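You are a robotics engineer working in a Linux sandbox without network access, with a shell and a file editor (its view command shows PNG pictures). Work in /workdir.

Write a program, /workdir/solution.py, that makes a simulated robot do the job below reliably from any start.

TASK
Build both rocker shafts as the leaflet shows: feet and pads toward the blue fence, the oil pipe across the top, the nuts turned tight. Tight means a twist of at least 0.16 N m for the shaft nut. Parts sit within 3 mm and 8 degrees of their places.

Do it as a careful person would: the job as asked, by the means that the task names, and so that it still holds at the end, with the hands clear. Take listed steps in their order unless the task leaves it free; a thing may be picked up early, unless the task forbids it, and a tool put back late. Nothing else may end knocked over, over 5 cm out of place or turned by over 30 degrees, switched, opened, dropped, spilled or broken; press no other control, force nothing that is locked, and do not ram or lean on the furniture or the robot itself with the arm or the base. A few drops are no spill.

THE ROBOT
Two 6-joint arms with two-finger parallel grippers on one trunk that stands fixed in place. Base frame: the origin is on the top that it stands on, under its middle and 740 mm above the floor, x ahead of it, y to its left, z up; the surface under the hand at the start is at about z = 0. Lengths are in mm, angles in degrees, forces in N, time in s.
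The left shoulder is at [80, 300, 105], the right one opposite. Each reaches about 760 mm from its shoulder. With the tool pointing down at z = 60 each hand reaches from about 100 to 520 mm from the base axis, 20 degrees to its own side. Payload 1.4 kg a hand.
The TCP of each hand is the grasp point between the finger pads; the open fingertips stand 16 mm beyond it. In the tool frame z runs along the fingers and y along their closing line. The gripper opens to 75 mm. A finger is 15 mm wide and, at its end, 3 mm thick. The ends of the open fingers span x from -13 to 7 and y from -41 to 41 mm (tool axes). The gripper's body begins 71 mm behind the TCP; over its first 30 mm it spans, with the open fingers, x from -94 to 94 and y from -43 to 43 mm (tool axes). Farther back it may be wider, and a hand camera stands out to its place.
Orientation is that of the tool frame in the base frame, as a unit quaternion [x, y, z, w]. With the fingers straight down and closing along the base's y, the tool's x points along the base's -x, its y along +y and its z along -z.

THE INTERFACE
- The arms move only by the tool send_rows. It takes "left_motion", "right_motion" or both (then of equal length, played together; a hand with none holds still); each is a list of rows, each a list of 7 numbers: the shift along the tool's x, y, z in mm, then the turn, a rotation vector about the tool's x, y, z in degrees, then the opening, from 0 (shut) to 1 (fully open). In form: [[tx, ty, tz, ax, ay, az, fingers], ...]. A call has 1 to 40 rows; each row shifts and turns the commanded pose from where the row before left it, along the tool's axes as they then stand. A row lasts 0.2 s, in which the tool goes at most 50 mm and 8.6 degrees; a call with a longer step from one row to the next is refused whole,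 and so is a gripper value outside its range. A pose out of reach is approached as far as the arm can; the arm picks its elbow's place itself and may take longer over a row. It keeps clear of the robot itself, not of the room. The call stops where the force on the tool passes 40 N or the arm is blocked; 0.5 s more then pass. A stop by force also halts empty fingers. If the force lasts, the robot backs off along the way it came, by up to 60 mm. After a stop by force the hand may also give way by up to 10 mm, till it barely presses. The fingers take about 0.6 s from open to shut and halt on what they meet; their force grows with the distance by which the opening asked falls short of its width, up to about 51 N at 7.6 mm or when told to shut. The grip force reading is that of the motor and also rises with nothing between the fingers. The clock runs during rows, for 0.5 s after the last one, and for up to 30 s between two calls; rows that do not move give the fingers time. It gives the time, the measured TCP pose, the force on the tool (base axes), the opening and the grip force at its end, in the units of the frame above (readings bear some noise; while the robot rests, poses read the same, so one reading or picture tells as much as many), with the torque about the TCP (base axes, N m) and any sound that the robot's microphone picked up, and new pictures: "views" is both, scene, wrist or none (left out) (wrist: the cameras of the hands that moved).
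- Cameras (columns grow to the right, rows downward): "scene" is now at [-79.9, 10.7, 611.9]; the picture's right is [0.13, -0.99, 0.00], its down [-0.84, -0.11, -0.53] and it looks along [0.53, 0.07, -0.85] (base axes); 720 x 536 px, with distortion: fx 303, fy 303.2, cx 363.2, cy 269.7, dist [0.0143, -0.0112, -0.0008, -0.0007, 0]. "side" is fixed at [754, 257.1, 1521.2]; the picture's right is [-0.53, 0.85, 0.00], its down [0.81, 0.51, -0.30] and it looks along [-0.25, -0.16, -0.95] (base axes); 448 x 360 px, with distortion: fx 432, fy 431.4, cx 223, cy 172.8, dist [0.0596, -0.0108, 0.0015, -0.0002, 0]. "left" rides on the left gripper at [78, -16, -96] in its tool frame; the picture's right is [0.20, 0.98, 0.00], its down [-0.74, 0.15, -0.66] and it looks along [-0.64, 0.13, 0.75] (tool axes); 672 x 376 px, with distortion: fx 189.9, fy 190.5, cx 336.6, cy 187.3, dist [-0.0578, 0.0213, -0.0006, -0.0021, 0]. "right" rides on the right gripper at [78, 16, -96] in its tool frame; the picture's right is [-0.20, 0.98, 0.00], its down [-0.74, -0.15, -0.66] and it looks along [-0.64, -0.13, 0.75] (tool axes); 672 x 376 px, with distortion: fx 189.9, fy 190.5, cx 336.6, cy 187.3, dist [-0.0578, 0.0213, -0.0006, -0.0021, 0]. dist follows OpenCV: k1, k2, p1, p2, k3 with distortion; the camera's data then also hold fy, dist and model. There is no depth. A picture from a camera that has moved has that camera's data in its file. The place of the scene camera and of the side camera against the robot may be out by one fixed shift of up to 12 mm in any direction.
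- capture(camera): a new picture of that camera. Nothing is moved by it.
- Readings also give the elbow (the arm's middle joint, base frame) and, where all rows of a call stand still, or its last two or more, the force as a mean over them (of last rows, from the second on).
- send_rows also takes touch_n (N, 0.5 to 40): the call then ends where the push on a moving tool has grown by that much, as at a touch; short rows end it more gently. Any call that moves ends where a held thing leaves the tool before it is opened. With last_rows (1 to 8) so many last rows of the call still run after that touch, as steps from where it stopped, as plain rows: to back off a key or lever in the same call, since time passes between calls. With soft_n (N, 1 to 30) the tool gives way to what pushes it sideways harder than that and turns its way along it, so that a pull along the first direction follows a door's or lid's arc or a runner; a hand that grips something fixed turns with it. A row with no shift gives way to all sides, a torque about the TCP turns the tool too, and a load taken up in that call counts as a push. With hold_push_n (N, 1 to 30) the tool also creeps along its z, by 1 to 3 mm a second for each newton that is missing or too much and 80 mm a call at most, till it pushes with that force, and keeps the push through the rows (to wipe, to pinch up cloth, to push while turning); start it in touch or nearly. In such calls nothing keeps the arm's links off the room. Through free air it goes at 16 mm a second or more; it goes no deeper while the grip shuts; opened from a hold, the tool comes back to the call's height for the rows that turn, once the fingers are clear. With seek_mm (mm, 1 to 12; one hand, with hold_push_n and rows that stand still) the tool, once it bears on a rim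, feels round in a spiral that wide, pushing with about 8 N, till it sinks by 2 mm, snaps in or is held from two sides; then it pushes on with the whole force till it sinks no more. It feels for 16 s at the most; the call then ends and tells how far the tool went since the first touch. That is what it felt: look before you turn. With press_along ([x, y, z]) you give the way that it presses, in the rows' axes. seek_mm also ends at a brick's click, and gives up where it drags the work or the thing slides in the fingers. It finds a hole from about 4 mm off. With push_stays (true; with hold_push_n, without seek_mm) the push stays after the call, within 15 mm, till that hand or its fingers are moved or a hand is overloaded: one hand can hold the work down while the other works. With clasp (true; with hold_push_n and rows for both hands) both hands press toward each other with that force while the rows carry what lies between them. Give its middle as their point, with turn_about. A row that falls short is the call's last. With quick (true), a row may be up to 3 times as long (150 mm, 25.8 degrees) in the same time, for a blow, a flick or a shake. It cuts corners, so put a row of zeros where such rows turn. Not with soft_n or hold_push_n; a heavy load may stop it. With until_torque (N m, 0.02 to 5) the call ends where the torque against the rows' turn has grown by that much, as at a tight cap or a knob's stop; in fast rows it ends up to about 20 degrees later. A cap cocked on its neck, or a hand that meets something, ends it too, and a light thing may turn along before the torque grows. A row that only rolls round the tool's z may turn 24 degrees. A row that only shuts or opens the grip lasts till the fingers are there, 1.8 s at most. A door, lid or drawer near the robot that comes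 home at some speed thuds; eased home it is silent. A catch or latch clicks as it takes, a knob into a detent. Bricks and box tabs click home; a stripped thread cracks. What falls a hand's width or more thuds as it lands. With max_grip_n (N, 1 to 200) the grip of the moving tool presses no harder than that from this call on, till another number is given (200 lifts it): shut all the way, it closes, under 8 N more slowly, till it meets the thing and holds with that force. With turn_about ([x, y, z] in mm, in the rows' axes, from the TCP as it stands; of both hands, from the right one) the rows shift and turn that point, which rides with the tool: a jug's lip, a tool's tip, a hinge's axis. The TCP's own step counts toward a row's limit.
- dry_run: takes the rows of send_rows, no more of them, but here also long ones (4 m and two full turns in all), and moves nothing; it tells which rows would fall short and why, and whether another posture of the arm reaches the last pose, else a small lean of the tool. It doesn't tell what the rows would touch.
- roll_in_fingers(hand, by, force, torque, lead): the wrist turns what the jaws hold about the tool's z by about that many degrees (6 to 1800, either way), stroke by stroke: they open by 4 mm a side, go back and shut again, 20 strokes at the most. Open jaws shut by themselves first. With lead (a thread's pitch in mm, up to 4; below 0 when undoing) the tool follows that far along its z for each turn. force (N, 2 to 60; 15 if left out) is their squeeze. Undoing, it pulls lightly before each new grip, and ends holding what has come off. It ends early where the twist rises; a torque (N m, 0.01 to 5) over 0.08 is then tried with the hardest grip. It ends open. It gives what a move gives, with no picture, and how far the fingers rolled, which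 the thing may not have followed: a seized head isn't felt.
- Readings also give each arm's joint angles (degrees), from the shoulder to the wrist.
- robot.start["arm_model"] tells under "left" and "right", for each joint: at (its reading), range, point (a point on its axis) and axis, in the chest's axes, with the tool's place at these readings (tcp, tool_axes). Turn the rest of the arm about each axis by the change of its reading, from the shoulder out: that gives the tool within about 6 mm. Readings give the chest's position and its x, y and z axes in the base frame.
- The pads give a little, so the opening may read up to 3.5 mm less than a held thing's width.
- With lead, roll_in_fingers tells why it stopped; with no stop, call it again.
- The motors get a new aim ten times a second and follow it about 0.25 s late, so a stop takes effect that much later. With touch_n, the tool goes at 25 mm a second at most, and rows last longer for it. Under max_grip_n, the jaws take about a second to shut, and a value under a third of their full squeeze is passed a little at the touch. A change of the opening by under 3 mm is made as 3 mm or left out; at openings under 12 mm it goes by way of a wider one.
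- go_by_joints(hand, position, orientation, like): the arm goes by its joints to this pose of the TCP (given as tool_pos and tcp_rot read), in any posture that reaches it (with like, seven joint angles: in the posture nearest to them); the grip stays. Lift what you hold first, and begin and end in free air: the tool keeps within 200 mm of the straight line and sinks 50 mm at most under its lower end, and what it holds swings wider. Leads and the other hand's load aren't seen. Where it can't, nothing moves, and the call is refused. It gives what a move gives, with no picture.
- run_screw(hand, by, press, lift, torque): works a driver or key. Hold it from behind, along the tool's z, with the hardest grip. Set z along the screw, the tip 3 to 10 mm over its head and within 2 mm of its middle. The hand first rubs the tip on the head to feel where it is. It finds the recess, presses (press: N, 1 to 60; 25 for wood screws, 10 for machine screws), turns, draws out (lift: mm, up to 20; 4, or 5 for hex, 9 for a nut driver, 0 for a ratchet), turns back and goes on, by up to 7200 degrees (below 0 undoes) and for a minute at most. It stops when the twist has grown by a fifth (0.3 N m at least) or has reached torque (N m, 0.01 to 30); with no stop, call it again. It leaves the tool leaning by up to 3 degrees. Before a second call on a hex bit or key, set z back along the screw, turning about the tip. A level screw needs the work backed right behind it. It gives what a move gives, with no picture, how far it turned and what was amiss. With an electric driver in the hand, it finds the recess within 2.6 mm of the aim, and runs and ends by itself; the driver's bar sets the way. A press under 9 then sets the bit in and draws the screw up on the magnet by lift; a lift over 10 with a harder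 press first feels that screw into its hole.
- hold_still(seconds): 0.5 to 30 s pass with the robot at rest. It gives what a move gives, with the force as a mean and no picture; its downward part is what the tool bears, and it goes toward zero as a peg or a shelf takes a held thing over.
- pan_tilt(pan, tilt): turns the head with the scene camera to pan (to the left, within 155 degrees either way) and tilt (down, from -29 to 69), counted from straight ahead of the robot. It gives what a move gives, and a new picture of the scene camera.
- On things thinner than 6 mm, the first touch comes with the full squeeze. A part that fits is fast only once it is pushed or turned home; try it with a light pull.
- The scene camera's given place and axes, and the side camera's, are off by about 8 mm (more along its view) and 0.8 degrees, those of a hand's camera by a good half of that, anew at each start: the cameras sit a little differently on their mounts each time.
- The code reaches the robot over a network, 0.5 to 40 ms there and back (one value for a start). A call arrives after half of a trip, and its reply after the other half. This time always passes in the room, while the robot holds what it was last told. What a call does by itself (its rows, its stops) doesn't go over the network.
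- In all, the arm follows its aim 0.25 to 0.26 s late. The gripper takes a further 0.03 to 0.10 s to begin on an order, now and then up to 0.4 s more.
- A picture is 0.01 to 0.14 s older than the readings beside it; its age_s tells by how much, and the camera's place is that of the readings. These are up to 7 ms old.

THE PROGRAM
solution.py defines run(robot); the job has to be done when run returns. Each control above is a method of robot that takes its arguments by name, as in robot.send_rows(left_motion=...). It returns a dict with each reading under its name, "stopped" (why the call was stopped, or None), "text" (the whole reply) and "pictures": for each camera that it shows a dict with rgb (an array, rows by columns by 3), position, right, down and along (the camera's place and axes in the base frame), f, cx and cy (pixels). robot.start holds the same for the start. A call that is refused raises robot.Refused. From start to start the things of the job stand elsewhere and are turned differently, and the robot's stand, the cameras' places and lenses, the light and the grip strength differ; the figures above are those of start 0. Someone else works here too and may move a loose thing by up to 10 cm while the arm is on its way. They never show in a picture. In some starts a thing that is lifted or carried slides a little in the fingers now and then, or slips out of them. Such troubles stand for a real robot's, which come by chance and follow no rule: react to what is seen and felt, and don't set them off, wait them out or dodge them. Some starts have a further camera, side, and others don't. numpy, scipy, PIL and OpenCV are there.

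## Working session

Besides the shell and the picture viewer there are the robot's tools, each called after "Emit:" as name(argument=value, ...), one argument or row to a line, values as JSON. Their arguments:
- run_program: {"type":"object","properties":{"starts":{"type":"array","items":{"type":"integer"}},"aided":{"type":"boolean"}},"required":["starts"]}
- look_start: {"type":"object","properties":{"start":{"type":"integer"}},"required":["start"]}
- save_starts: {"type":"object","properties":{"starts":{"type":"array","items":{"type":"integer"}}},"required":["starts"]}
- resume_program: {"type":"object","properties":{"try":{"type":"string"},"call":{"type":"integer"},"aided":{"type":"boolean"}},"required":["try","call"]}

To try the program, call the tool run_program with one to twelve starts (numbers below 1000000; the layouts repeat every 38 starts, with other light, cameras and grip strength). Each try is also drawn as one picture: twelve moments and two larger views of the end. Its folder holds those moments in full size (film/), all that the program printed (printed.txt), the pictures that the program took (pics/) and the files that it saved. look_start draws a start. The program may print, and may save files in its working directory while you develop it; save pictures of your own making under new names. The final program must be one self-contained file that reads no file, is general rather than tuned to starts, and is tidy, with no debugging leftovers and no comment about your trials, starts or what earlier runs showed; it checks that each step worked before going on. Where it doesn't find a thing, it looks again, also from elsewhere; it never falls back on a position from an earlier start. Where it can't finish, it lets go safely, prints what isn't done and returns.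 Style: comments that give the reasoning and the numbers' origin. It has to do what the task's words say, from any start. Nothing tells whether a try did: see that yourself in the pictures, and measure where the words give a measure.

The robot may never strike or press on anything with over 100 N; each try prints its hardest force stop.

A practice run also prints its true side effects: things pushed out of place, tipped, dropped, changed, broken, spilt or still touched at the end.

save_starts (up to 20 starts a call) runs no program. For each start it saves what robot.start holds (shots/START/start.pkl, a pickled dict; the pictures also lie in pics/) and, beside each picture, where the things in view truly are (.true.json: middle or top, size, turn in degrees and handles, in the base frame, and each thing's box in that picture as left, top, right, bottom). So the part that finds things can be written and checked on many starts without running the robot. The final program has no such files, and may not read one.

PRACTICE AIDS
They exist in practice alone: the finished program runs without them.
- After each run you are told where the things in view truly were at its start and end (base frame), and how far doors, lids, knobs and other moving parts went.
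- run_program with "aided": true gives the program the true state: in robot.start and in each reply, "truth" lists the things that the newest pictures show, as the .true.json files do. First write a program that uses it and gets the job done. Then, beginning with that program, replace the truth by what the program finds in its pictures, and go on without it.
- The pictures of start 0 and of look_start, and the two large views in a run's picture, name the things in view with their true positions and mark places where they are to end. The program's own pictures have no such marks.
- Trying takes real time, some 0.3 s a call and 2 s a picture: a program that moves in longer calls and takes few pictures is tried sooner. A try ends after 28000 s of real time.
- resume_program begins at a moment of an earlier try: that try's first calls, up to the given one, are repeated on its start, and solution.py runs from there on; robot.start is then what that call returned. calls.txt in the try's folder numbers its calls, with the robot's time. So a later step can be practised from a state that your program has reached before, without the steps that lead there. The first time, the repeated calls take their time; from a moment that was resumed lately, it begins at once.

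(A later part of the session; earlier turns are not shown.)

```bash
cd /workdir; ls src dev; wc -l src/*; cat src/e_room.py
```

```text
dev:
all.sh
allt.pkl
arms.pkl
ba.py
base.py
cal1.py
cal2.py
cal3.py
cal4.py
cal5.py
cal6.py
cal7.py
cal8.py
cal9.py
calls.py
cam.py
ctx.sh
det.pkl
e1.py
e10.py
e11.py
e12.py
e13.py
e14.py
e15.py
e16.py
e17.py
e18.py
e19.py
e2.py
e20.py
e3.py
e4.py
e5.py
e6.py
e7.py
e8.py
e9.py
ed.py
edge.py
entries.py
final.py
fing.pkl
fing1.py
fix1.py
fix2.py
fix3.py
fixtures.pkl
h.py
jobs.pkl
keep.py
keep10.py
keep2.py
keep3.py
keep4.py
keep5.py
keep6.py
keep7.py
keep8.py
keep9.py
kin.py
lag.py
layouts.py
lib.py
loads.py
mk.sh
mk2.sh
mon.sh
mont.py
notes.txt
parts1.py
px
sh.py
short.py
sim.py
slips.py
sv.py
sw.py
t1.py
t10.py
t11.py
t12.py
t13.py
t14.py
t15.py
t16.py
t17.py
t18.py
t19.py
t2.py
t20.py
t21.py
t22.py
t23.py
t24.py
t25.py
t26.py
t27.py
t28.py
t3.py
t30.py
t31.py
t32.py
t33.py
t34.py
t35.py
t36.py
t37.py
t38.py
t39.py
t4.py
t40.py
t41.py
t42.py
t43.py
t44.py
t45.py
t5.py
t6.py
t7.py
t8.py
t9.py
t_fix.py
t_kin.py

src:
a_geometry.py
b_shapes.py
c_parts.py
d_vision.py
e_room.py
f_arm.py
g_plan.py
h_find.py
i_moves.py
j_job.py
   255 src/a_geometry.py
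   146 src/b_shapes.py
   192 src/c_parts.py
   261 src/d_vision.py
   227 src/e_room.py
   230 src/f_arm.py
   245 src/g_plan.py
   327 src/h_find.py
   307 src/i_moves.py
   529 src/j_job.py
  2719 total


# ----------------------------------------------------------------------------
# The room: what the arms must keep clear of, and ways through it.
# ----------------------------------------------------------------------------
def block(frame, x0, x1, y0, y1, top, radius=0.0):
    """Something that stands on the bench: a rectangle of the frame, widened by radius."""
    x, y, _ = place(frame, np.array([[(x0 + x1) / 2, (y0 + y1) / 2, 0]]))[0]
    yaw = np.radians(yaw_of(frame))
    return (x, y, np.cos(yaw), np.sin(yaw), (x1 - x0) / 2, (y1 - y0) / 2, radius, top)


def post(x, y, radius, top):
    return (x, y, 1.0, 0.0, 0.0, 0.0, radius, top)


def corner_gap(a, b):
    """The signed distance from a corner, for points that lie a and b outside its two faces."""
    return np.hypot(np.maximum(a, 0), np.maximum(b, 0)) + np.minimum(np.maximum(a, b), 0)


def block_gaps(blocks, balls):
    """The distance from the nearest block for each of balls[..., (x, y, z, radius)]."""
    x, y, z, size = (np.ascontiguousarray(balls[..., k], np.float32) for k in range(4))
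    gaps = np.full(x.shape, 99.0, np.float32)
    if not x.size:
        return gaps
    low, high, lowest = [(v - size).min() for v in (x, y)], [(v + size).max() for v in (x, y)], (z - size).min()
    for bx, by, cos, sin, half_x, half_y, radius, top in np.array(blocks, np.float32):
        reach = half_x + half_y + radius + 40
        if lowest > top + 40 or not (low[0] - reach < bx < high[0] + reach
                                     and low[1] - reach < by < high[1] + reach):
            continue
        u = np.abs((x - bx) * cos + (y - by) * sin) - half_x
        v = np.abs((y - by) * cos - (x - bx) * sin) - half_y
        gaps = np.minimum(gaps, corner_gap(corner_gap(u, v) - radius, z - top) - size)
    return gaps


def shut_fingers():
    """Both fingers as small balls (x, y, z, radius) along their edges, in the tool frame."""
    balls = []
    for z in (14.5, 8, 1, -7, -16, -25, -34, -43, -52, -61, -70):
        thick = np.interp(-z, [*-FINGER_Z, 52], [*FINGER_THICK, 28]) - 1.5
        back = np.interp(-z, [*-FINGER_Z, 70], [*FINGER_BACK, -90]) + 1.5
        face = FINGER_FACE - 1
        section = [(face, thick), (back, 1.5 + 0.05 * (16 - z))]
        if z < 5:
            section += [(face, 1.5), ((face + back) / 2, 0.5 * thick + 2)]
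        if z < -20:
            section += [(face, thick / 2), (0.75 * face + 0.25 * back, 0.75 * thick + 1),
                        (0.25 * face + 0.75 * back, 0.25 * thick + 3)]
        balls += [(x, side * y, z, 1.5) for x, y in section for side in (-1, 1)]
    return np.array(balls)


FINGERS = shut_fingers()


def finger_balls(gap, balls=FINGERS):
    """Balls of the shut fingers at this opening, or at each of these openings."""
    return balls + np.sign(balls[:, 1:2]) * np.multiply.outer(gap, [[0, 0.5, 0, 0]])


def body_balls(hand):
    """The gripper's body (x from -94 to 8, y within 43, from z = -71 back), camera and wrist."""
    camera = nominal_mount(hand)[:3, 3]
    balls = [(x, y, -84, 14) for x in (-80, -61, -43, -24, -6) for y in (-30, -10, 10, 30)]
    balls += [(x, 0, -76, 12) for x in range(-78, 0, 14)]       # the fingers' drive, between them
    balls += [(-44.5, 0, z, r) for z, r in ((-122, 48), (-150, 38), (-175, 38))]
    balls += [(*camera, 21)] + [(x, camera[1] * x / 78, -108, 13) for x in (18, 38, 58)]
    return np.array(balls, float)


def carried(frames, balls):
    """Balls of a frame (or of a stack of frames) in the frame above it."""
    at = place(frames, balls[..., :3])
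    return np.concatenate([at, np.broadcast_to(balls[..., 3:], at.shape[:-1] + (1,))], -1)


def arm_balls(chain, q):
    """The gripper's body, then the links, in the arm's own frame."""
    shoulder, elbow, wrist, pivot, tool, _ = chain.links(q)
    # The motor of the wrist's yaw stands out along that joint's axis.
    motor = pivot + 80 / WRIST * np.cross(pivot - wrist, turn(2, q[:, 0])[..., 1])
    crank = elbow - 60 * (turn(2, q[:, 0]) @ turn(1, q[:, 1] + q[:, 2]))[..., 0]    # where the forearm begins
    arm = [np.c_[a + t * (b - a), np.full(len(a), r)] for a, b, r, shares in (
        (shoulder, elbow, 45, (0.25, 0.5, 0.75, 1)), (crank, wrist, 42, (0, 0.25, 0.5, 0.75, 1)),
        (elbow, wrist, 42, (0.17, 0.33, 0.5, 0.67, 0.83)),
        (wrist, pivot, 38, (0.5, 1)), (pivot, motor, 36, (0.6, 1))) for t in shares]
    return np.concatenate([carried(tool, body_balls(chain.hand)), np.stack(arm, 1)], 1)


def segment_gaps(a, b, balls):
    """The distances of balls[n, m] from the segments a[n] to b[n]."""
    along, offset = (b - a)[:, None], balls[..., :3] - a[:, None]
    share = np.clip((offset * along).sum(-1) / (along ** 2).sum(-1), 0, 1)
    return norm(offset - share[..., None] * along, axis=-1) - balls[..., 3]


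PARKING = {hand: np.array([100.0 * side, -10, 100, 85, 0, 0]) for hand, side in SIDE.items()}   # turned aside
RAISED = np.array([0.0, -30, 90, 85, 0, 0])     # the hand 280 mm up, and all within 215 mm of the base axis
MAST = [post(0, 0, 35, 700), post(0, 0, 50, 75)]
TRUNK = MAST + [post(*base[:2], 48, 140) for base in BASE.values()]
# The robot won't let a hand come as near to the arms' bases as it could; these bounds are dry_run's.
KEEP_OUT = [b for base in BASE.values()
            for b in (post(*base[:2], 60, 140), block(pose(at=base), -20, 20, -83, 83, 66, 28))]


def parked_gaps(hand, balls):
    """The distance from the upper arm of this parked arm, and from its shoulder's motor."""
    shoulder, elbow = links(hand, PARKING[hand][None])[:2]
    x, y, z = np.moveaxis(balls[..., :3] - shoulder, -1, 0)
    return np.minimum(segment_gaps(shoulder, elbow, balls) - 50,
                      corner_gap(np.abs(x) - 62, np.hypot(y, z) - 42) - balls[..., 3])


class Room:
    """Blocks on the bench. big(balls) tells the distance from the large things round it, and
    setbacks are the (hand, pose) pairs from which something has gone wrong."""

    def __init__(self, blocks, big=None, setbacks=()):
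        self.blocks, self.big, self.setbacks = list(blocks), big, setbacks

    def dislike(self, chain, tools):
        """What is taken off the mark of poses within about 30 mm and 20 degrees of a setback."""
        offs = [six(inv(tool) @ tools) / (30, 30, 30, 20, 20, 20)
                for hand, tool in self.setbacks if hand == chain.hand]
        return sum(8 * np.exp(-(off ** 2).sum(-1)) for off in offs)

    def gaps(self, balls, bench=True):
        gaps = block_gaps(self.blocks, balls)
        if self.big is not None:
            gaps = np.minimum(gaps, self.big(balls))
        return np.minimum(gaps, balls[..., 2] - balls[..., 3]) if bench else gaps

    def bulk(self, chain, q):
        """How far the gripper's body and the arm keep from the room and from the robot."""
        shoulder, elbow, *_, base = chain.links(q)
        every = arm_balls(chain, q)
        body = every[:, :len(body_balls(chain.hand))]
        other = OTHER[chain.hand]
        own = np.minimum(block_gaps(KEEP_OUT, body), segment_gaps(shoulder, elbow, body) - 50)
        return np.minimum(own.min(1), np.min([
            self.gaps(carried(base, every)), block_gaps(MAST + [post(*BASE[other][:2], 56, 140)], every),
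            parked_gaps(other, every)], (0, 2)))

    def tips(self, chain, tool, balls, bench=True):
        """How far the fingers, or what they hold, keep from the room and from the robot."""
        balls = carried(tool, balls)
        own = carried(inv(chain.links(np.zeros(6))[-1]), balls)
        return np.min([self.gaps(balls, bench), block_gaps(MAST + KEEP_OUT, own),
                       parked_gaps(OTHER[chain.hand], own) - 6], (0, -1))

    def clearance(self, chain, q, balls):
        return np.minimum(self.bulk(chain, q), self.tips(chain, chain.tool(q), balls))


def joint_line(a, b, step):
    steps = int(norm((b - a) * JOINT_TRAVEL) / step) + 1
    return a + (b - a) * np.arange(steps + 1)[:, None] / steps


def find_way(room, chain, start, goal, balls, margin=22.0):
    """Joint postures from start to goal with clear straight joint moves between them, or None.

    Near an end that is itself closer than the margin, the way need only open out from it.
    """
    ends = np.array([start, goal])
    end_gaps = room.clearance(chain, ends, balls)

    def clear(a, b):
        line = joint_line(a, b, 12)
        apart = norm((line[:, None] - ends) * JOINT_TRAVEL, axis=2)
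        need = np.minimum((end_gaps - 1 + 0.12 * np.maximum(apart - 15, 0)).min(1), margin)
        return leeway(line).min() > min(0, leeway(ends).min() - 1) and all(
            (room.clearance(chain, line[part], balls) >= need[part]).all()
            for part in (slice(1, None, 4), slice(None)))

    if clear(start, goal):
        return [start, goal]
    # Stops on the way: the ends raised and drawn in, and postures scattered round the direct line.
    stops = [q + (0, -back, back - lift - fold, fold, 0, 0) for q in (start, (start + goal) / 2, goal)
             for back in (0, 12, 28) for lift in (0, 10, 22, 38) for fold in (0, -15)]
    stops += [np.r_[q[0], bent, q[4:]] for q in np.linspace(start, goal, 6)
              for bent in (RAISED[1:4], (-12, 85, 75), (5, 60, 70), (20, 45, 55))]
    stops += list(start + draw.random((160, 1)) * (goal - start) + (0, -12, -5, -5, 0, 0)
                  + draw.normal(size=(160, 6)) * (22, 20, 20, 18, 15, 25))
    stops = np.clip(stops, JOINT_LOW + (3, 45, 28, 3, 3, 3), JOINT_HIGH - 3)
    stops = stops[(room.clearance(chain, stops, balls) > margin + 4) & (leeway(stops) > 2)]
    nodes = np.vstack([ends, stops])
    lengths = norm((nodes[:, None] - nodes) * JOINT_TRAVEL, axis=2)
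    lengths = 20 + lengths + lengths ** 2 / 300     # short legs are the likelier to be clear
    checked = set()
    for _ in range(1500):   # the shortest way so far is checked, and blocked legs are struck out
        total, before = dijkstra(lengths, indices=0, return_predecessors=True)
        if not np.isfinite(total[1]):
            break
        way = [1]
        while way[-1]:
            way.append(before[way[-1]])
        blocked = [leg for leg in zip(way, way[1:]) if leg not in checked and not clear(*nodes[list(leg)])]
        checked.update(zip(way, way[1:]))
        for leg in blocked:
            lengths[leg] = lengths[leg[::-1]] = np.inf
        if not blocked:
            stops, way = list(nodes[way]), [start]
            while len(stops) > 1:   # stops that aren't needed are left out
                k = next((k for k in range(len(stops) - 2) if clear(way[-1], stops[k])), len(stops) - 2)
                way.append(stops[k])
                stops = stops[:k + 1]
            return way
    return None


def fixture_blocks(fixture):
    """The plate and its bolts, the fence with the ribs behind it (as steps), the shafts' blocks."""
    x0, x1, y0, y1, _, top = FENCE
    return ([block(fixture, *PLATE[:4], PLATE[5]), block(fixture, x0, x1, y0, y1, top)]
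            + [block(fixture, x, x, y, y, 22, 8.5) for x in BOLT_X for y in BOLT_Y]
            + [block(fixture, x0, x1, y0, y, z) for y, z in ((46, 125), (57, 92), (68, 58))]
            + [block(fixture, x + BLOCK[0], x + BLOCK[1], *BLOCK[2:4], SEAT_Z) for x in SHAFT_X])


def shaft_blocks(fixture, x):
    return [block(fixture, x, x, 0, 0, SHOULDER_Z, SHAFT_RADIUS),
            block(fixture, x, x, 0, 0, STUD_TOP, STUD_RADIUS + 1)]
```

```bash
cd /workdir; cat src/f_arm.py src/h_find.py
```

```text
# ----------------------------------------------------------------------------
# One arm: moves that allow for its joints' friction, and pictures that correct its readings.
# ----------------------------------------------------------------------------
class Trouble(Exception):
    """A step didn't work out; the caller looks again and tries anew."""


FULL_GAP = 75.0
SLACK = 4.0         # a lean of the tool that does no harm in close work
BACKLASH = np.array([0.2, 0.04, 0.03, 0.04, 0.05, 0.03])    # degrees each way, seen in pictures


class Arm:
    def __init__(self, robot, hand):
        self.robot, self.hand, self.chain = robot, hand, Chain(hand)
        self.sample_view = View(robot.start["pictures"][hand])
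        self.mount, _ = fit_mount(self.sample_view, hand, robot.start[hand + "_finger_gap"])
        self.sample_view.cover_gripper(self.mount, FULL_GAP)
        self.opening = FULL_GAP
        self.arrival = None     # the posture in free air from which the present close work began
        self.bound_for = None   # the posture for which it last set out
        self.trail = []         # and the way that it took
        self.play, self.motors = np.zeros(6), None
        self.read(robot.start)
        self.command = None     # the commanded joints; unknown at first and after a stop

    def read(self, reply):
        rot = Rotation.from_quat(reply[self.hand + "_tcp_rot"]).as_matrix()
        motors = inverse(self.hand, pose(rot, reply[self.hand + "_tool_pos"]))
        if self.motors is not None:
            self.play = np.clip(self.play + motors - self.motors, -BACKLASH, BACKLASH)
            self.chain.moved(norm((motors - self.motors) * JOINT_TRAVEL))
        self.motors, self.q = motors, motors - self.play
        self.gap = reply[self.hand + "_finger_gap"]
        self.force = np.array(reply[self.hand + "_wrist_force"])   # dev
        self.torque = np.array(reply[self.hand + "_wrist_torque"])

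    @property
    def tool(self):
        return self.chain.tool(self.q)

    def lag(self, q, way):
        """By how much the joints trail their command (degrees) when they have moved this way.

        It is friction, which grows with a joint's load, and a little sag; fitted to many stops.
        """
        levers = gravity_levers(self.hand, q)
        return (way * ([0.38, 0.45, 0.55, 0.62, 0.5, 0.65] + np.abs(levers) * [0, 0.95, 1.05, 0, 5, 0])
                - levers * [0, 0.35, 0.5, 2, 10, 0])

    def rest_command(self):
        """Rows count from the commanded pose, which can't be read: set it to where the arm is."""
        tool = forward(self.hand, np.clip(self.motors, JOINT_LOW + 1, JOINT_HIGH - 1))
        like = [*self.motors[:2], 0.0, *self.motors[2:]]
        self.command = inverse(self.hand, tool)
        try:
            self.read(self.robot.go_by_joints(
                hand=self.hand, position=tool[:3, 3].tolist(), like=[float(a) for a in like],
                orientation=Rotation.from_matrix(tool[:3, :3]).as_quat().tolist()))
        except self.robot.Refused:
            pass    # the command stays, and after a stop that is close to the arm's pose anyway

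    def send(self, commands, **options):
        """One row for each set of commanded joints. Tells whether a stop asked for has ended it."""
        commands = self.split(np.clip(commands, JOINT_LOW + 0.1, JOINT_HIGH - 0.1))
        poses = forward(self.hand, np.vstack([self.command, commands]))
        rows = np.c_[six(inv(poses[:-1]) @ poses[1:]), np.full(len(commands), self.opening / FULL_GAP)]
        for k in range(0, len(rows), 40):
            reply = self.robot.send_rows(**{self.hand + "_motion": rows[k:k + 40].tolist()}, **options)
            self.read(reply)
            if reply["stopped"]:
                self.rest_command()
                if options.keys() & {"touch_n", "until_torque"}:
                    return True
                raise Trouble("the %s arm was stopped: %s" % (self.hand, reply["stopped"]))
            for words, what in (("out of reach", "fell short"), ("leant on", "touched something")):
                if words in reply["text"]:
                    self.rest_command()
                    raise Trouble("the %s arm %s" % (self.hand, what))
        self.command = commands[-1]
        return False

    def follow(self, postures, stride, rest=3, **options):
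        """Go through closely spaced postures at stride mm a row, easing in and out, and rest.

        Each joint's command leads by its lag. A joint that goes on the way it came keeps the lag
        that it has, for the first degrees.
        """
        if self.command is None:
            self.rest_command()
        postures = np.vstack([self.q, postures])
        moves = six(inv(forward(self.hand, postures[:-1])) @ forward(self.hand, postures[1:]))
        # A row may turn 8.6 degrees and go 50 mm, so a degree counts like 6 mm.
        way = np.r_[0, np.cumsum(np.maximum(norm(moves[:, :3], axis=1), 6 * norm(moves[:, 3:], axis=1)))]
        count = int(way[-1] / stride) + 2
        speeds = np.minimum(1, np.minimum(np.arange(count) + 1, count - np.arange(count)) / 2.2)
        marks = np.cumsum(speeds) / speeds.sum() * way[-1]
        stations = np.array([np.interp(marks, way, joint) for joint in postures.T]).T
        lag = self.command - self.motors
        came = np.sign(lag) * (np.abs(lag) > 0.5 * np.abs(self.lag(self.q, np.sign(lag))))
        extra = np.clip(lag - self.lag(self.q, came), -0.5, 0.5)
        at, command, commands = self.q.copy(), self.command.copy(), []
        for station in stations:
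            moving = np.abs(station - at) * JOINT_TRAVEL > 0.4
            going = np.sign(station - at)
            extra = extra * np.where(moving, (going == came) * np.exp(-np.abs(station - at) / 12), 1)
            command = np.where(moving, station + going * BACKLASH + self.lag(station, going) + extra, command)
            at = np.where(moving, station, at)
            commands.append(command)
        return self.send(commands + [command] * rest, **options)

    def split(self, commands):
        """Halve the rows that are too long for the robot."""
        commands = np.vstack([self.command, commands])
        while True:
            poses = forward(self.hand, commands)
            moves = six(inv(poses[:-1]) @ poses[1:])
            long = np.flatnonzero((norm(moves[:, :3], axis=1) > 49) | (norm(moves[:, 3:], axis=1) > 8.5))
            if not len(long):
                return commands[1:]
            commands = np.insert(commands, long + 1, (commands[long] + commands[long + 1]) / 2, 0)

    def travel(self, goal, room, balls=None, stride=40):
        """Go to the posture goal by a clear way."""
        fingers, self.bound_for = finger_balls(self.gap), goal
        every = fingers if balls is None else np.vstack([fingers, balls])
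        for margin in (25, 12):
            way = find_way(room, self.chain, self.q, goal, every, margin)
            if way is not None:
                self.trail = way
                return self.go_through(way[1:], stride)
        if goal is not PARKING[self.hand] or not self.trail:
            raise Trouble("no clear way for the %s arm" % self.hand)
        # Boxed in: back the way it came, and anew from there.
        back, self.trail = self.trail[::-1], []
        self.go_through(back, stride)
        self.travel(goal, room, balls, stride)

    def go_through(self, postures, stride=40):
        self.arrival = None
        self.follow(np.vstack([joint_line(a, b, 8)[1:] for a, b in zip([self.q, *postures], postures)]), stride)
        self.arrival = postures[-1]

    def go_to(self, tool, room, balls=None, slack=SLACK):
        self.travel(self.postures(tool[None], slack)[0], room, balls)

    def back_out(self):
        """Leave close work the way it was begun, upward first."""
        if self.arrival is not None:
            there, tool = self.arrival, self.chain.tool(self.arrival)
            with suppress(Trouble):
                self.glide(shifted(self.tool, (0, 0, np.clip(tool[2, 3] - self.tool[2, 3], 0, 20))), tool, slack=30)
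                return
            self.go_through([there], 10)

    def balls(self):
        """The gripper's body and the links, in the base frame."""
        return carried(self.chain.links(self.q)[-1], arm_balls(self.chain, self.q[None])[0])

    def postures(self, tools, slack):
        """The joint angles for these true poses. Where one is out of reach, the tool leans by up to slack."""
        postures, least = self.chain.solve(tools), min(0.5, leeway(self.q))
        axes = turn(2, postures[-1, 0]).T
        for lean in np.linspace(0, slack, 16)[1:]:
            for swing in Rotation.from_rotvec(lean * np.vstack([axes, -axes]), degrees=True).as_matrix():
                out = leeway(postures) < least
                if not out.any():
                    return postures
                postures[out] = self.chain.solve(pose(swing @ tools[out, :3, :3], tools[out, :3, 3]))
        raise Trouble("the %s arm can't reach there" % self.hand)

    def glide(self, *tools, stride=8, slack=SLACK, **options):
        """Go through these true poses in straight lines."""
        poses = [self.tool]
        for tool in tools:
            poses += list(between(poses[-1], tool, int(norm(six(inv(poses[-1]) @ tool)) / 3) + 1))
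        return self.follow(self.postures(np.array(poses[1:]), slack), stride, **options)

    def settle(self, tool, within=1.5, tries=4):
        """Nudge the joints through their friction till the tool is at this pose. In free air only.

        The shoulder and the elbow stick and slip in jumps of 3 mm or so; what is left after them
        is taken out by the wrist, at the price of a slight tilt.
        """
        for _ in range(tries):
            off = tool[:3, 3] - self.tool[:3, 3]
            if norm(off * (1, 1, 0.6)) < within:
                break
            need = self.chain.solve(tool) - self.q
            need[:3] *= np.abs(need[:3]) > (0.25, 0.35, 0.35)
            slopes = (self.chain.tool(self.q + np.eye(6)) - self.tool)[:, :3, 3].T
            left, wrist = (off - slopes @ need) * (1, 1, 0.3), slopes[:, 3:5] * np.c_[[1, 1, 0.3]]
            need[3:5] += np.linalg.solve(wrist.T @ wrist + np.eye(2), wrist.T @ left)
            way = np.sign(need)
            # A joint that turns back is asked a little too little, so that it doesn't overshoot.
            lead = way * np.maximum((self.command - self.motors) * way, 0.8 * self.lag(self.q, way) * way)
            self.send([np.where(np.abs(need) * JOINT_TRAVEL > 0.35,
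                                self.q + need + way * BACKLASH + lead,
                                self.motors + 0.8 * (self.command - self.motors))] * 3)

    def grip(self, opening, **options):
        if self.command is None:
            self.rest_command()
        self.opening = opening
        self.send(np.array([self.command] * 2), **options)

    def look(self):
        """A picture of the hand camera, placed by what is known of the arm so far."""
        view = View(self.robot.capture(camera=self.hand)["pictures"][self.hand])
        view.cover_gripper(self.mount, self.gap)
        view.frame = self.tool @ self.mount
        return view

    def sight(self, view, shape, frame, free=(1e-3, 1e-3, 1e-3), blockers=(), search=None):
        """Fit a shape that lies at about frame, with this spread of x, y and yaw."""
        tool, prior = self.tool, np.zeros((9, 9))
        prior[:6, :6], prior[6:, 6:] = self.chain.doubt(self.q), np.diag(np.square(free))
        fit = Fit(view, shape, lambda x: inv(tool @ nudge(x[..., :6]) @ self.mount)
                  @ slid(frame, x[..., 6], x[..., 7], x[..., 8]), prior, blockers)
        if search:
            fit.search(search)
        return fit.refine()

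    def learn(self, fit):
        """Correct the arm by a fit from sight; gives the shape's pose."""
        self.chain.learn(self.q, fit.x[:6], fit.covariance()[:6, :6])
        fit.view.frame = self.tool @ self.mount
        return fit.view.frame @ fit.frame_of(fit.x)


# ----------------------------------------------------------------------------
# Finding the loose parts. The bench is green, and so are the parts' sides, which mirror it; but
# their top faces are grey, black or brass, so these stand out in red against green.
# ----------------------------------------------------------------------------
FOUND = 0.5     # the share of a shape's edges that a picture shows where the thing is there
CLOSE_SEARCH = ((1.5, 1000, 1.0),)
CLOSE_WIDTHS = (1.5, 1.2, 0.9, 0.7, 0.6, 0.6)
LIKELY = 0.8    # the trust that the head camera's pictures give to true parts, and seldom to anything else
EXAMINED = 2.0  # the trust in a part for which all the ways in which it could lie have been tried
CELL = 2.0      # mm; the bench is searched in a view from straight above, with cells of this size
MAP_STEP = 10.0
BOX_TOP = 105.0     # the boxes on the bench are about 80 mm high
BENCH = np.stack(np.meshgrid(np.arange(-250, 951, MAP_STEP), np.arange(-1100, 1101, MAP_STEP), [0.0]), -1)[:, :, 0]
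WORK_AREA = 650.0   # parts are sought within an arm's length of the fixture


class Part:
    """trust tells how well it was seen; from 1 on there is little doubt of its kind and pose."""

    def __init__(self, kind, frame, trust=0.0):
        self.kind, self.frame, self.trust = kind, frame, trust

    def outline(self):
        """Its discs: x, y and radius."""
        return np.array(self.kind.blocks(self.frame))[:, [0, 1, 6]]

    def overlaps(self, other):
        a, b = self.outline()[:, None], other.outline()
        return (norm(a[..., :2] - b[:, :2], axis=2) < a[..., 2] + b[:, 2] - 5).any()


def templates(kind):
    """For each yaw: weights that add up the top face and take off a band round it.

    The band counts more than the face, so that the edge of a large grey thing scores nothing.
    """
    reach = np.ceil(((norm(kind.discs[:, :2], axis=1) + kind.discs[:, 2]).max() + 6) / CELL) * CELL
    steps = np.arange(-reach, reach + 0.1, CELL)
    grid = np.stack(np.meshgrid(steps, steps, [kind.height - 3.0]), -1).reshape(-1, 3)
    out = {}
    for yaw in np.arange(0, kind.period or 1, 4 if kind is PIPE else 10):
        points = grid @ turn(2, yaw)
        outside = np.min([(points @ planes[:, :3].T - planes[:, 3])[:, :-2].max(1)
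                          for planes in kind.shape.solids], 0)
        face = (outside < -0.3) & (np.min([norm(points[:, :2] - (x, 0), axis=1) - r
                                           for x, r in kind.bores], 0) > 0.3)
        band = (outside > 1.2) & (outside < 5.5)
        out[yaw] = (face / face.sum() - 1.25 * band / band.sum()).reshape(len(steps), -1).astype(np.float32)
    return out


TEMPLATES = {kind: templates(kind) for kind in KINDS}


def against_bench(view):
    """A picture's brightness and redness over those of the bench."""
    green = (view.tones[..., 1] < -0.2) & (view.tones[..., 2] < 0.05) & (view.mask == 0)
    level = np.median(view.tones[green], 0) if green.any() else np.zeros(3)
< truncated lines 291-301 >
...0 sightings."""
    kind = part.kind
    pixels = view.project(place(part.frame, kind.face))
    shown = view.shows(pixels) & shown
    if shown.sum() < 4:
        return 0.25
    bright, _, blue = np.median(sample(tones, pixels[shown]), 0)
    doubt = 4 * max(0, blue + 0.1 if kind in (WASHER, PIPE) else -0.02 - blue)       # brass or steel
    low, high = {PEDESTAL: (-0.1, 1), INLET: (-0.2, 1), EXHAUST: (-2, -0.3), SLEEVE: (-2, 0),
                 NUT: (-0.4, 1)}.get(kind, (-2, 1))
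    if kind is WASHER and part.trust < EXAMINED and part.frame[2, 3] < SEAT_Z:
        # On the rack, and only there, blue shows through it.
        hole = view.project(place(part.frame, np.c_[circle(0, 0, 4), np.full(16, 2)]))
        doubt += 0.3 * ((np.median(sample(tones, hole)[:, 2]) > 0.03) != (part.frame[2, 3] > RACK_Z / 2))
    return doubt + 0.7 * max(0, low - bright, bright - high)


def judge(view, tones, kind, frame, contrast):
    """Fit a part's edges from about this pose, and tell how far it can be trusted."""
    camera = inv(view.frame) @ frame
    fit = Fit(view, kind.shape, lambda x: camera @ flat(x[..., 0], x[..., 1], 0, x[..., 2]),
              [2.5, 2.5, 6 if kind.period else 1e-3]).refine((1.5, 1.0, 0.7, 0.6))
    part = Part(kind, frame @ flat(*fit.x[:2], 0, fit.x[2]))
    # What is seen with its surroundings cut off may be a piece of something larger.
    around = np.vstack([np.c_[circle(x, y, radius + 6, 8), np.full(8, top)] for x, y, radius, top in kind.discs])
    whole = view.shows(view.project(place(part.frame, around))).mean()
    blur = pixel_size(view.frame[:3, 3], view.focal[0], frame[:3, 3])
    match = fit.support + 0.5 * contrast - colour_doubt(part, view, tones) - (1 - whole)
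    part.features = (match, contrast, fit.support, colour_doubt(part, view, tones), whole, blur)   # dev
    if fit.support > FOUND and match > 0.7:
        # Coarse pictures flatter a fit, and a small ring also fits the hub of a large part.
        part.trust = (match + 0.3 - 0.2 * max(blur, 1.2) + 0.08 * (len(kind.discs) > 1)
                      + 0.25 * (kind is PIPE))
    return part


def find_parts(view, coarsest):
    """The parts that a picture shows at a pixel size up to coarsest."""
    tones = against_bench(view)
    grey, brass = (np.clip((tones[..., 1] - low) / span, 0, 1) for low, span in ((0.08, 0.26), (0.2, 0.35)))
    eye = view.frame[:3, 3]
    near = BENCH[view.shows(view.project(BENCH)) & (pixel_size(eye, view.focal[0], BENCH) < coarsest)]
    if not len(near):
        return []
    xs, ys = (np.arange(near[:, k].min() - 60, near[:, k].max() + 60, CELL) for k in (0, 1))
    found = []
    for kind, z in [(kind, 0) for kind in KINDS] + [(WASHER, RACK_Z)]:
        grid = np.stack(np.meshgrid(xs, ys, [z + kind.height - 1.0]), -1)[:, :, 0]
        pixels = view.project(grid)
        shown = view.shows(pixels)
        above = np.where(shown, sample(brass if kind in (WASHER, PIPE) else grey, pixels), 0.2)
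        scores = np.array([cv2.filter2D(above.astype(np.float32), -1, t) for t in TEMPLATES[kind].values()])
        best = scores.max(0) * (shown & (pixel_size(eye, view.focal[0], grid) < coarsest))
        peaks = np.argwhere((best > 0.27) & (best == cv2.dilate(best, np.ones((9, 9)))))
        for i, j in sorted(map(tuple, peaks), key=lambda at: -best[at])[:24]:
            frame = flat(xs[j], ys[i], z, list(TEMPLATES[kind])[scores[:, i, j].argmax()])
            if colour_doubt(Part(kind, frame), view, tones) < 0.45:
                # Seen from afar, a rocker's two ends look much alike.
                found += [judge(view, tones, kind, frame @ flat(0, 0, 0, yaw), best[i, j])
                          for yaw in {INLET: (0, 180), EXHAUST: (0, 180), NUT: (0, 30)}.get(kind, (0,))]
    return without_doubles([part for part in found if part.trust > 0])


def fit_loosely(view, kind, frame, spread, blockers=()):
    """A fit that shifts a part and turns it about its centre, in the base's axes."""
    centre = pose(at=place(frame, kind.centre[None])[0])
    before, after = inv(view.frame) @ centre, inv(centre) @ frame
    return Fit(view, kind.shape, lambda x: before @ nudge(x) @ after, spread,
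               [(shape, inv(frame) @ at) for shape, at in blockers])


def fit_twice(views, kind, frame, blockers, propped=False):
    """Fit a part to two views: the evidence, the lesser support and the pose. A propped part
    lies on something or leans against it."""
    covariance, fits = np.diag(np.square([2.0, 2, 2, 10, 10, 5] if propped else [2, 2, 0.5, 0.7, 0.7, 5])), []
    ray = frame[:3, 3] - views[0].frame[:3, 3]
    covariance[:3, :3] += propped * np.outer(ray, ray) * 0.06 ** 2
    for view in (*views, views[0]):
        fit = fit_loosely(view, kind, frame, covariance, blockers)
        if len(fits) < 2:
            fit.search(((2, 1000, 1.0), (1.2, 500, 0.4)))
        fits.append(fit.refine(CLOSE_WIDTHS))
        # The arm's place is known to about 0.7 mm and 0.3 degrees in each view.
        frame, covariance = view.frame @ fit.frame_of(fit.x), fit.covariance() + np.diag([0.5] * 3 + [0.1] * 3)
    return sum(fit.evidence() for fit in fits[1:]), min(fit.support for fit in fits[1:]), frame


def guesses(view, kind, spot):
    """The likeliest poses of a part that rests in any way near the spot."""
    spread = 12 + kind.radius / 5
    fits = [fit_loosely(view, kind, flat(*spot, yaw) @ rest, [spread, spread, 0.3, 0.3, 0.3, 8])
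            .search(((3, int(8 * spread ** 2), 1.0), (1.5, 500, 0.3))).refine(CLOSE_WIDTHS[:3])
            for rest in kind.rests for yaw in range(0, 360, 15)]
    kept = []
    for fit in sorted(fits, key=Fit.evidence, reverse=True):
        frame = view.frame @ fit.frame_of(fit.x)
        # Poses count as different where some of one's inner points lie outside the other.
        if all((kind.gaps(carried(inv(other) @ frame, kind.balls)) + kind.balls[:, 3]).max() > 0 for other in kept):
            kept.append(frame)
    return kept[:8]


def find_fallen(views, kind, spots, work):
    """From two close views: the evidence for a part that lies in any way at one of the spots, and
    that part or None."""
    best, blockers, tones = (8.0, None), work.blockers(), [against_bench(view) for view in views]
    inner = np.vstack([kind.balls[:, :3], kind.centre]) @ np.eye(3, 4)      # these can't be inside the fixture
    for spot, order in product(spots, (views, views[::-1])):
        for guess, propped in product(guesses(order[0], kind, spot), (False, True)):
            evidence, support, frame = fit_twice(order, kind, guess, blockers, propped)
            low = lowest(frame, kind.balls)
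            if lean_of(frame) < 4:
                frame = flat(*frame[:2, 3], frame[2, 3] * (low > 4), yaw_of(frame))
            part = Part(kind, frame, EXAMINED)
            # A looser fit always meets more edges, so it has to be plainly better.
            evidence -= propped * (0.15 * abs(evidence) + 2)
            if (evidence > best[0] and support > 0.45 and -3 < low < SEAT_Z
                    and block_gaps(work.blocks(), carried(frame, inner)).min() > -2
                    and min(colour_doubt(part, *seen) for seen in zip(views, tones)) < 0.35):
                best = (evidence, part)
                part.features = (support, propped, min(colour_doubt(part, *seen) for seen in zip(views, tones)))   # dev
    return best


def without_doubles(parts):
    kept = []
    for part in sorted(parts, key=lambda part: -part.trust):
        if not any(part.overlaps(other) for other in kept):
            kept.append(part)
    return kept


def wider_than(cells, count):
    return cv2.morphologyEx(cells.astype(np.uint8), cv2.MORPH_OPEN, np.ones((count, count))) > 0


def widened(cells, count):
    return cv2.dilate(cells.astype(np.uint8), np.ones((count, count))) > 0


class Bench:
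    """The loose parts, and maps of the bench: what is bare, what stands on it, where something odd
    lies that is no known part, and (unseen) the chance that the pictures would have missed a part."""

    def __init__(self, fixture):
        self.parts = []
        self.unseen = np.ones(BENCH.shape[:2], np.float32)
        self.bare, self.taken, self.card, self.odd = np.zeros((4,) + self.unseen.shape, bool)
        self.behind = place(inv(fixture), BENCH)[..., 1] > PLATE[3] + 30
        self.middle = fixture[:3, 3]
        self.to_large = self.to_tall = np.full(self.unseen.shape, 999, np.float32)

    def count(self, kind, trust=LIKELY):
        return sum(part.kind is kind and part.trust >= trust for part in self.parts)

    def take_in(self, view, coarsest):
        """Bring the parts and the maps up to date with a picture in which all else is masked."""
        eye = view.frame[:3, 3]
        found = [part for part in find_parts(view, coarsest) if self.has_room(part.frame[:3, 3])]
        note("  found", *["%s(%d,%d)%.2f" % (p.kind.name[:3], *p.frame[:2, 3], p.trust) for p in found], parts=(view, found))
        for part in self.parts:     # what should show and doesn't, loses trust
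            points = place(part.frame, part.kind.balls[:, :3])
            if (lean_of(part.frame) < 1 and view.shows(view.project(points)).all()
                    and pixel_size(eye, view.focal[0], points).max() < 0.8 * coarsest
                    and not any(new.kind is part.kind and new.overlaps(part) for new in found)):
                part.trust -= 0.35
        self.parts = without_doubles(found + [part for part in self.parts if part.trust > 0.3])
        blur = pixel_size(eye, view.focal[0], BENCH)
        pixels = view.project(BENCH + (0, 0, 10))
        shown = view.shows(pixels) & (blur < coarsest)
        inside = cv2.erode(shown.astype(np.uint8), np.ones((5, 5))) > 0
        self.unseen *= np.where(inside, np.clip(0.1 * blur ** 1.5, 0.1, 0.8), 1)
        seen = view.shows(pixels)
        alien = seen & (sample(cv2.blur(against_bench(view), (3, 3)), pixels)[..., 1] > 0.22)
        # The floor round the bench isn't green either, but it is far wider than any part.
        self.unseen[wider_than(alien, 9) & ~self.bare] *= 0.3
        alien &= ~widened(alien & wider_than(alien | ~seen, 9), 5)
        # That something lies there shows from farther than what it is.
        rest = view.without([b for part in self.parts + found if part.trust >= 1 for b in part.kind.blocks(part.frame)])
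        self.odd = np.where(seen & (blur < 1.6 * coarsest), alien & rest.shows(pixels), self.odd)

    def odd_cells(self, blocks):
        """The odd places that aren't accounted for by these blocks, the arms' base plates or a known part."""
        cells = BENCH[self.odd & self.has_room(BENCH) & (self.to_large > 30) & (BENCH[..., 0] > 20)]
        blocks = (blocks + TRUNK + [block(pose(at=base), -45, 45, -110, 110, 9) for base in BASE.values()]
                  + [b for part in self.parts if part.trust >= 1 for b in part.kind.blocks(part.frame)])
        return cells[block_gaps(blocks, np.c_[cells, np.full(len(cells), 10)]) > 0]

    def stray(self, blocks, near, reach, radius):
        """The middle of such a patch of about this radius within reach of near, or None."""
        cells = self.odd_cells(blocks)
        cells = cells[norm(cells - near, axis=1) < reach]
        if not len(cells):
            return None
        close = norm(cells[:, None] - cells, axis=2) < radius + 10
        spot = cells[np.argmax(np.minimum(close.sum(1), 4) / (150 + norm(cells - near, axis=1)))]
        for _ in range(4):
            spot = cells[norm(cells - spot, axis=1) < radius + 10].mean(0)
        return spot

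    def map_things(self, view):
        """Note from a head camera picture what is bare and where large things stand (the leaflet,
        boxes, the back rail). With no depth, all that they hide counts as theirs."""
        pixels = view.project(BENCH)
        _, red, blue = np.moveaxis(sample(cv2.blur(against_bench(view), (3, 3)), pixels), -1, 0)
        shown = view.shows(pixels)
        self.bare |= shown & (red < 0.15) & (np.abs(blue) < 0.12)
        self.taken |= shown & (red > 0.24)
        self.card |= shown & (red > 0.6) & (blue < -0.12)
        large = wider_than(self.taken & ~self.bare & self.behind, 5)
        # What the arms hide between two large things counts as large, too.
        large = wider_than(~wider_than(~large, 21) & ~self.bare, 5)
        # The cardboard boxes are low; the widening takes in their labels.
        tall = wider_than(large & ~widened(wider_than(self.card, 3), 9), 5)
        self.to_large, self.to_tall = (MAP_STEP * (cv2.distanceTransform(np.uint8(~cells), cv2.DIST_L2, 5) - 0.5)
                                       for cells in (large, tall))

    def look_up(self, chart, points):
        return sample(chart, (points[..., :2] - BENCH[0, 0, :2]) / MAP_STEP)

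    def has_room(self, points):
        return (self.look_up(self.to_large, points) > 0) & (norm(points - self.middle, axis=-1) < WORK_AREA)

    def big(self, balls):
        """How far these balls keep from the large things."""
        return np.minimum(np.maximum(self.look_up(self.to_large, balls), balls[..., 2] - BOX_TOP),
                          self.look_up(self.to_tall, balls)) - balls[..., 3]

    def is_bare(self, balls):
        bare = cv2.medianBlur(self.bare.astype(np.uint8), 3)
        return MAP_STEP * self.look_up(cv2.distanceTransform(bare, cv2.DIST_L2, 5), balls) > balls[..., 3] + 10


def lookouts(arm, room, points, sizes, weights, blockers, clearance=28):
    """Clear postures from which the arm's camera shows these balls, and how well it shows each.

    The arm's present posture is the first of them.
    """
    count = 20000
    around = points[draw.choice(len(points), count, p=weights / weights.sum())]
    q = arm.chain.solve(pose(attitude(draw.uniform(-180, 180, count), draw.uniform(0, 50, count)),
                             around + draw.uniform((-220, -220, 20), (220, 220, 230), (count, 3))))
    ahead = np.abs(q[:, 0] * SIDE[arm.hand] - 8) < 96       # neither behind the mast nor behind the robot
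    q = np.vstack([arm.q, q[ahead & (leeway(q) > 5)][:3000]])
    cameras = arm.chain.tool(q) @ arm.mount
    seen = place(inv(cameras), points)
    margin = sample(cv2.distanceTransform(1 - arm.sample_view.mask, cv2.DIST_L2, 3), arm.sample_view.pixels(seen))
    focal = arm.sample_view.focal[0]
    blur = pixel_size(cameras[:, None, :3, 3], focal, points)
    # Near the picture's rim things are drawn larger, by their depth rather than their distance.
    quality = (seen[..., 2] > 70) * (margin * seen[..., 2] > sizes * focal) * np.clip(2.4 - blur, 0, 1.5)
    best = np.argsort(-(quality @ weights)[1:])[:500] + 1
    best = np.r_[0, best[room.clearance(arm.chain, q[best], finger_balls(FULL_GAP)) > clearance][:120]]
    for k in best:
        shown = quality[k] > 0
        quality[k, shown] *= in_sight(cameras[k, :3, 3], points[shown], blockers)
    return q[best], quality[best]
```

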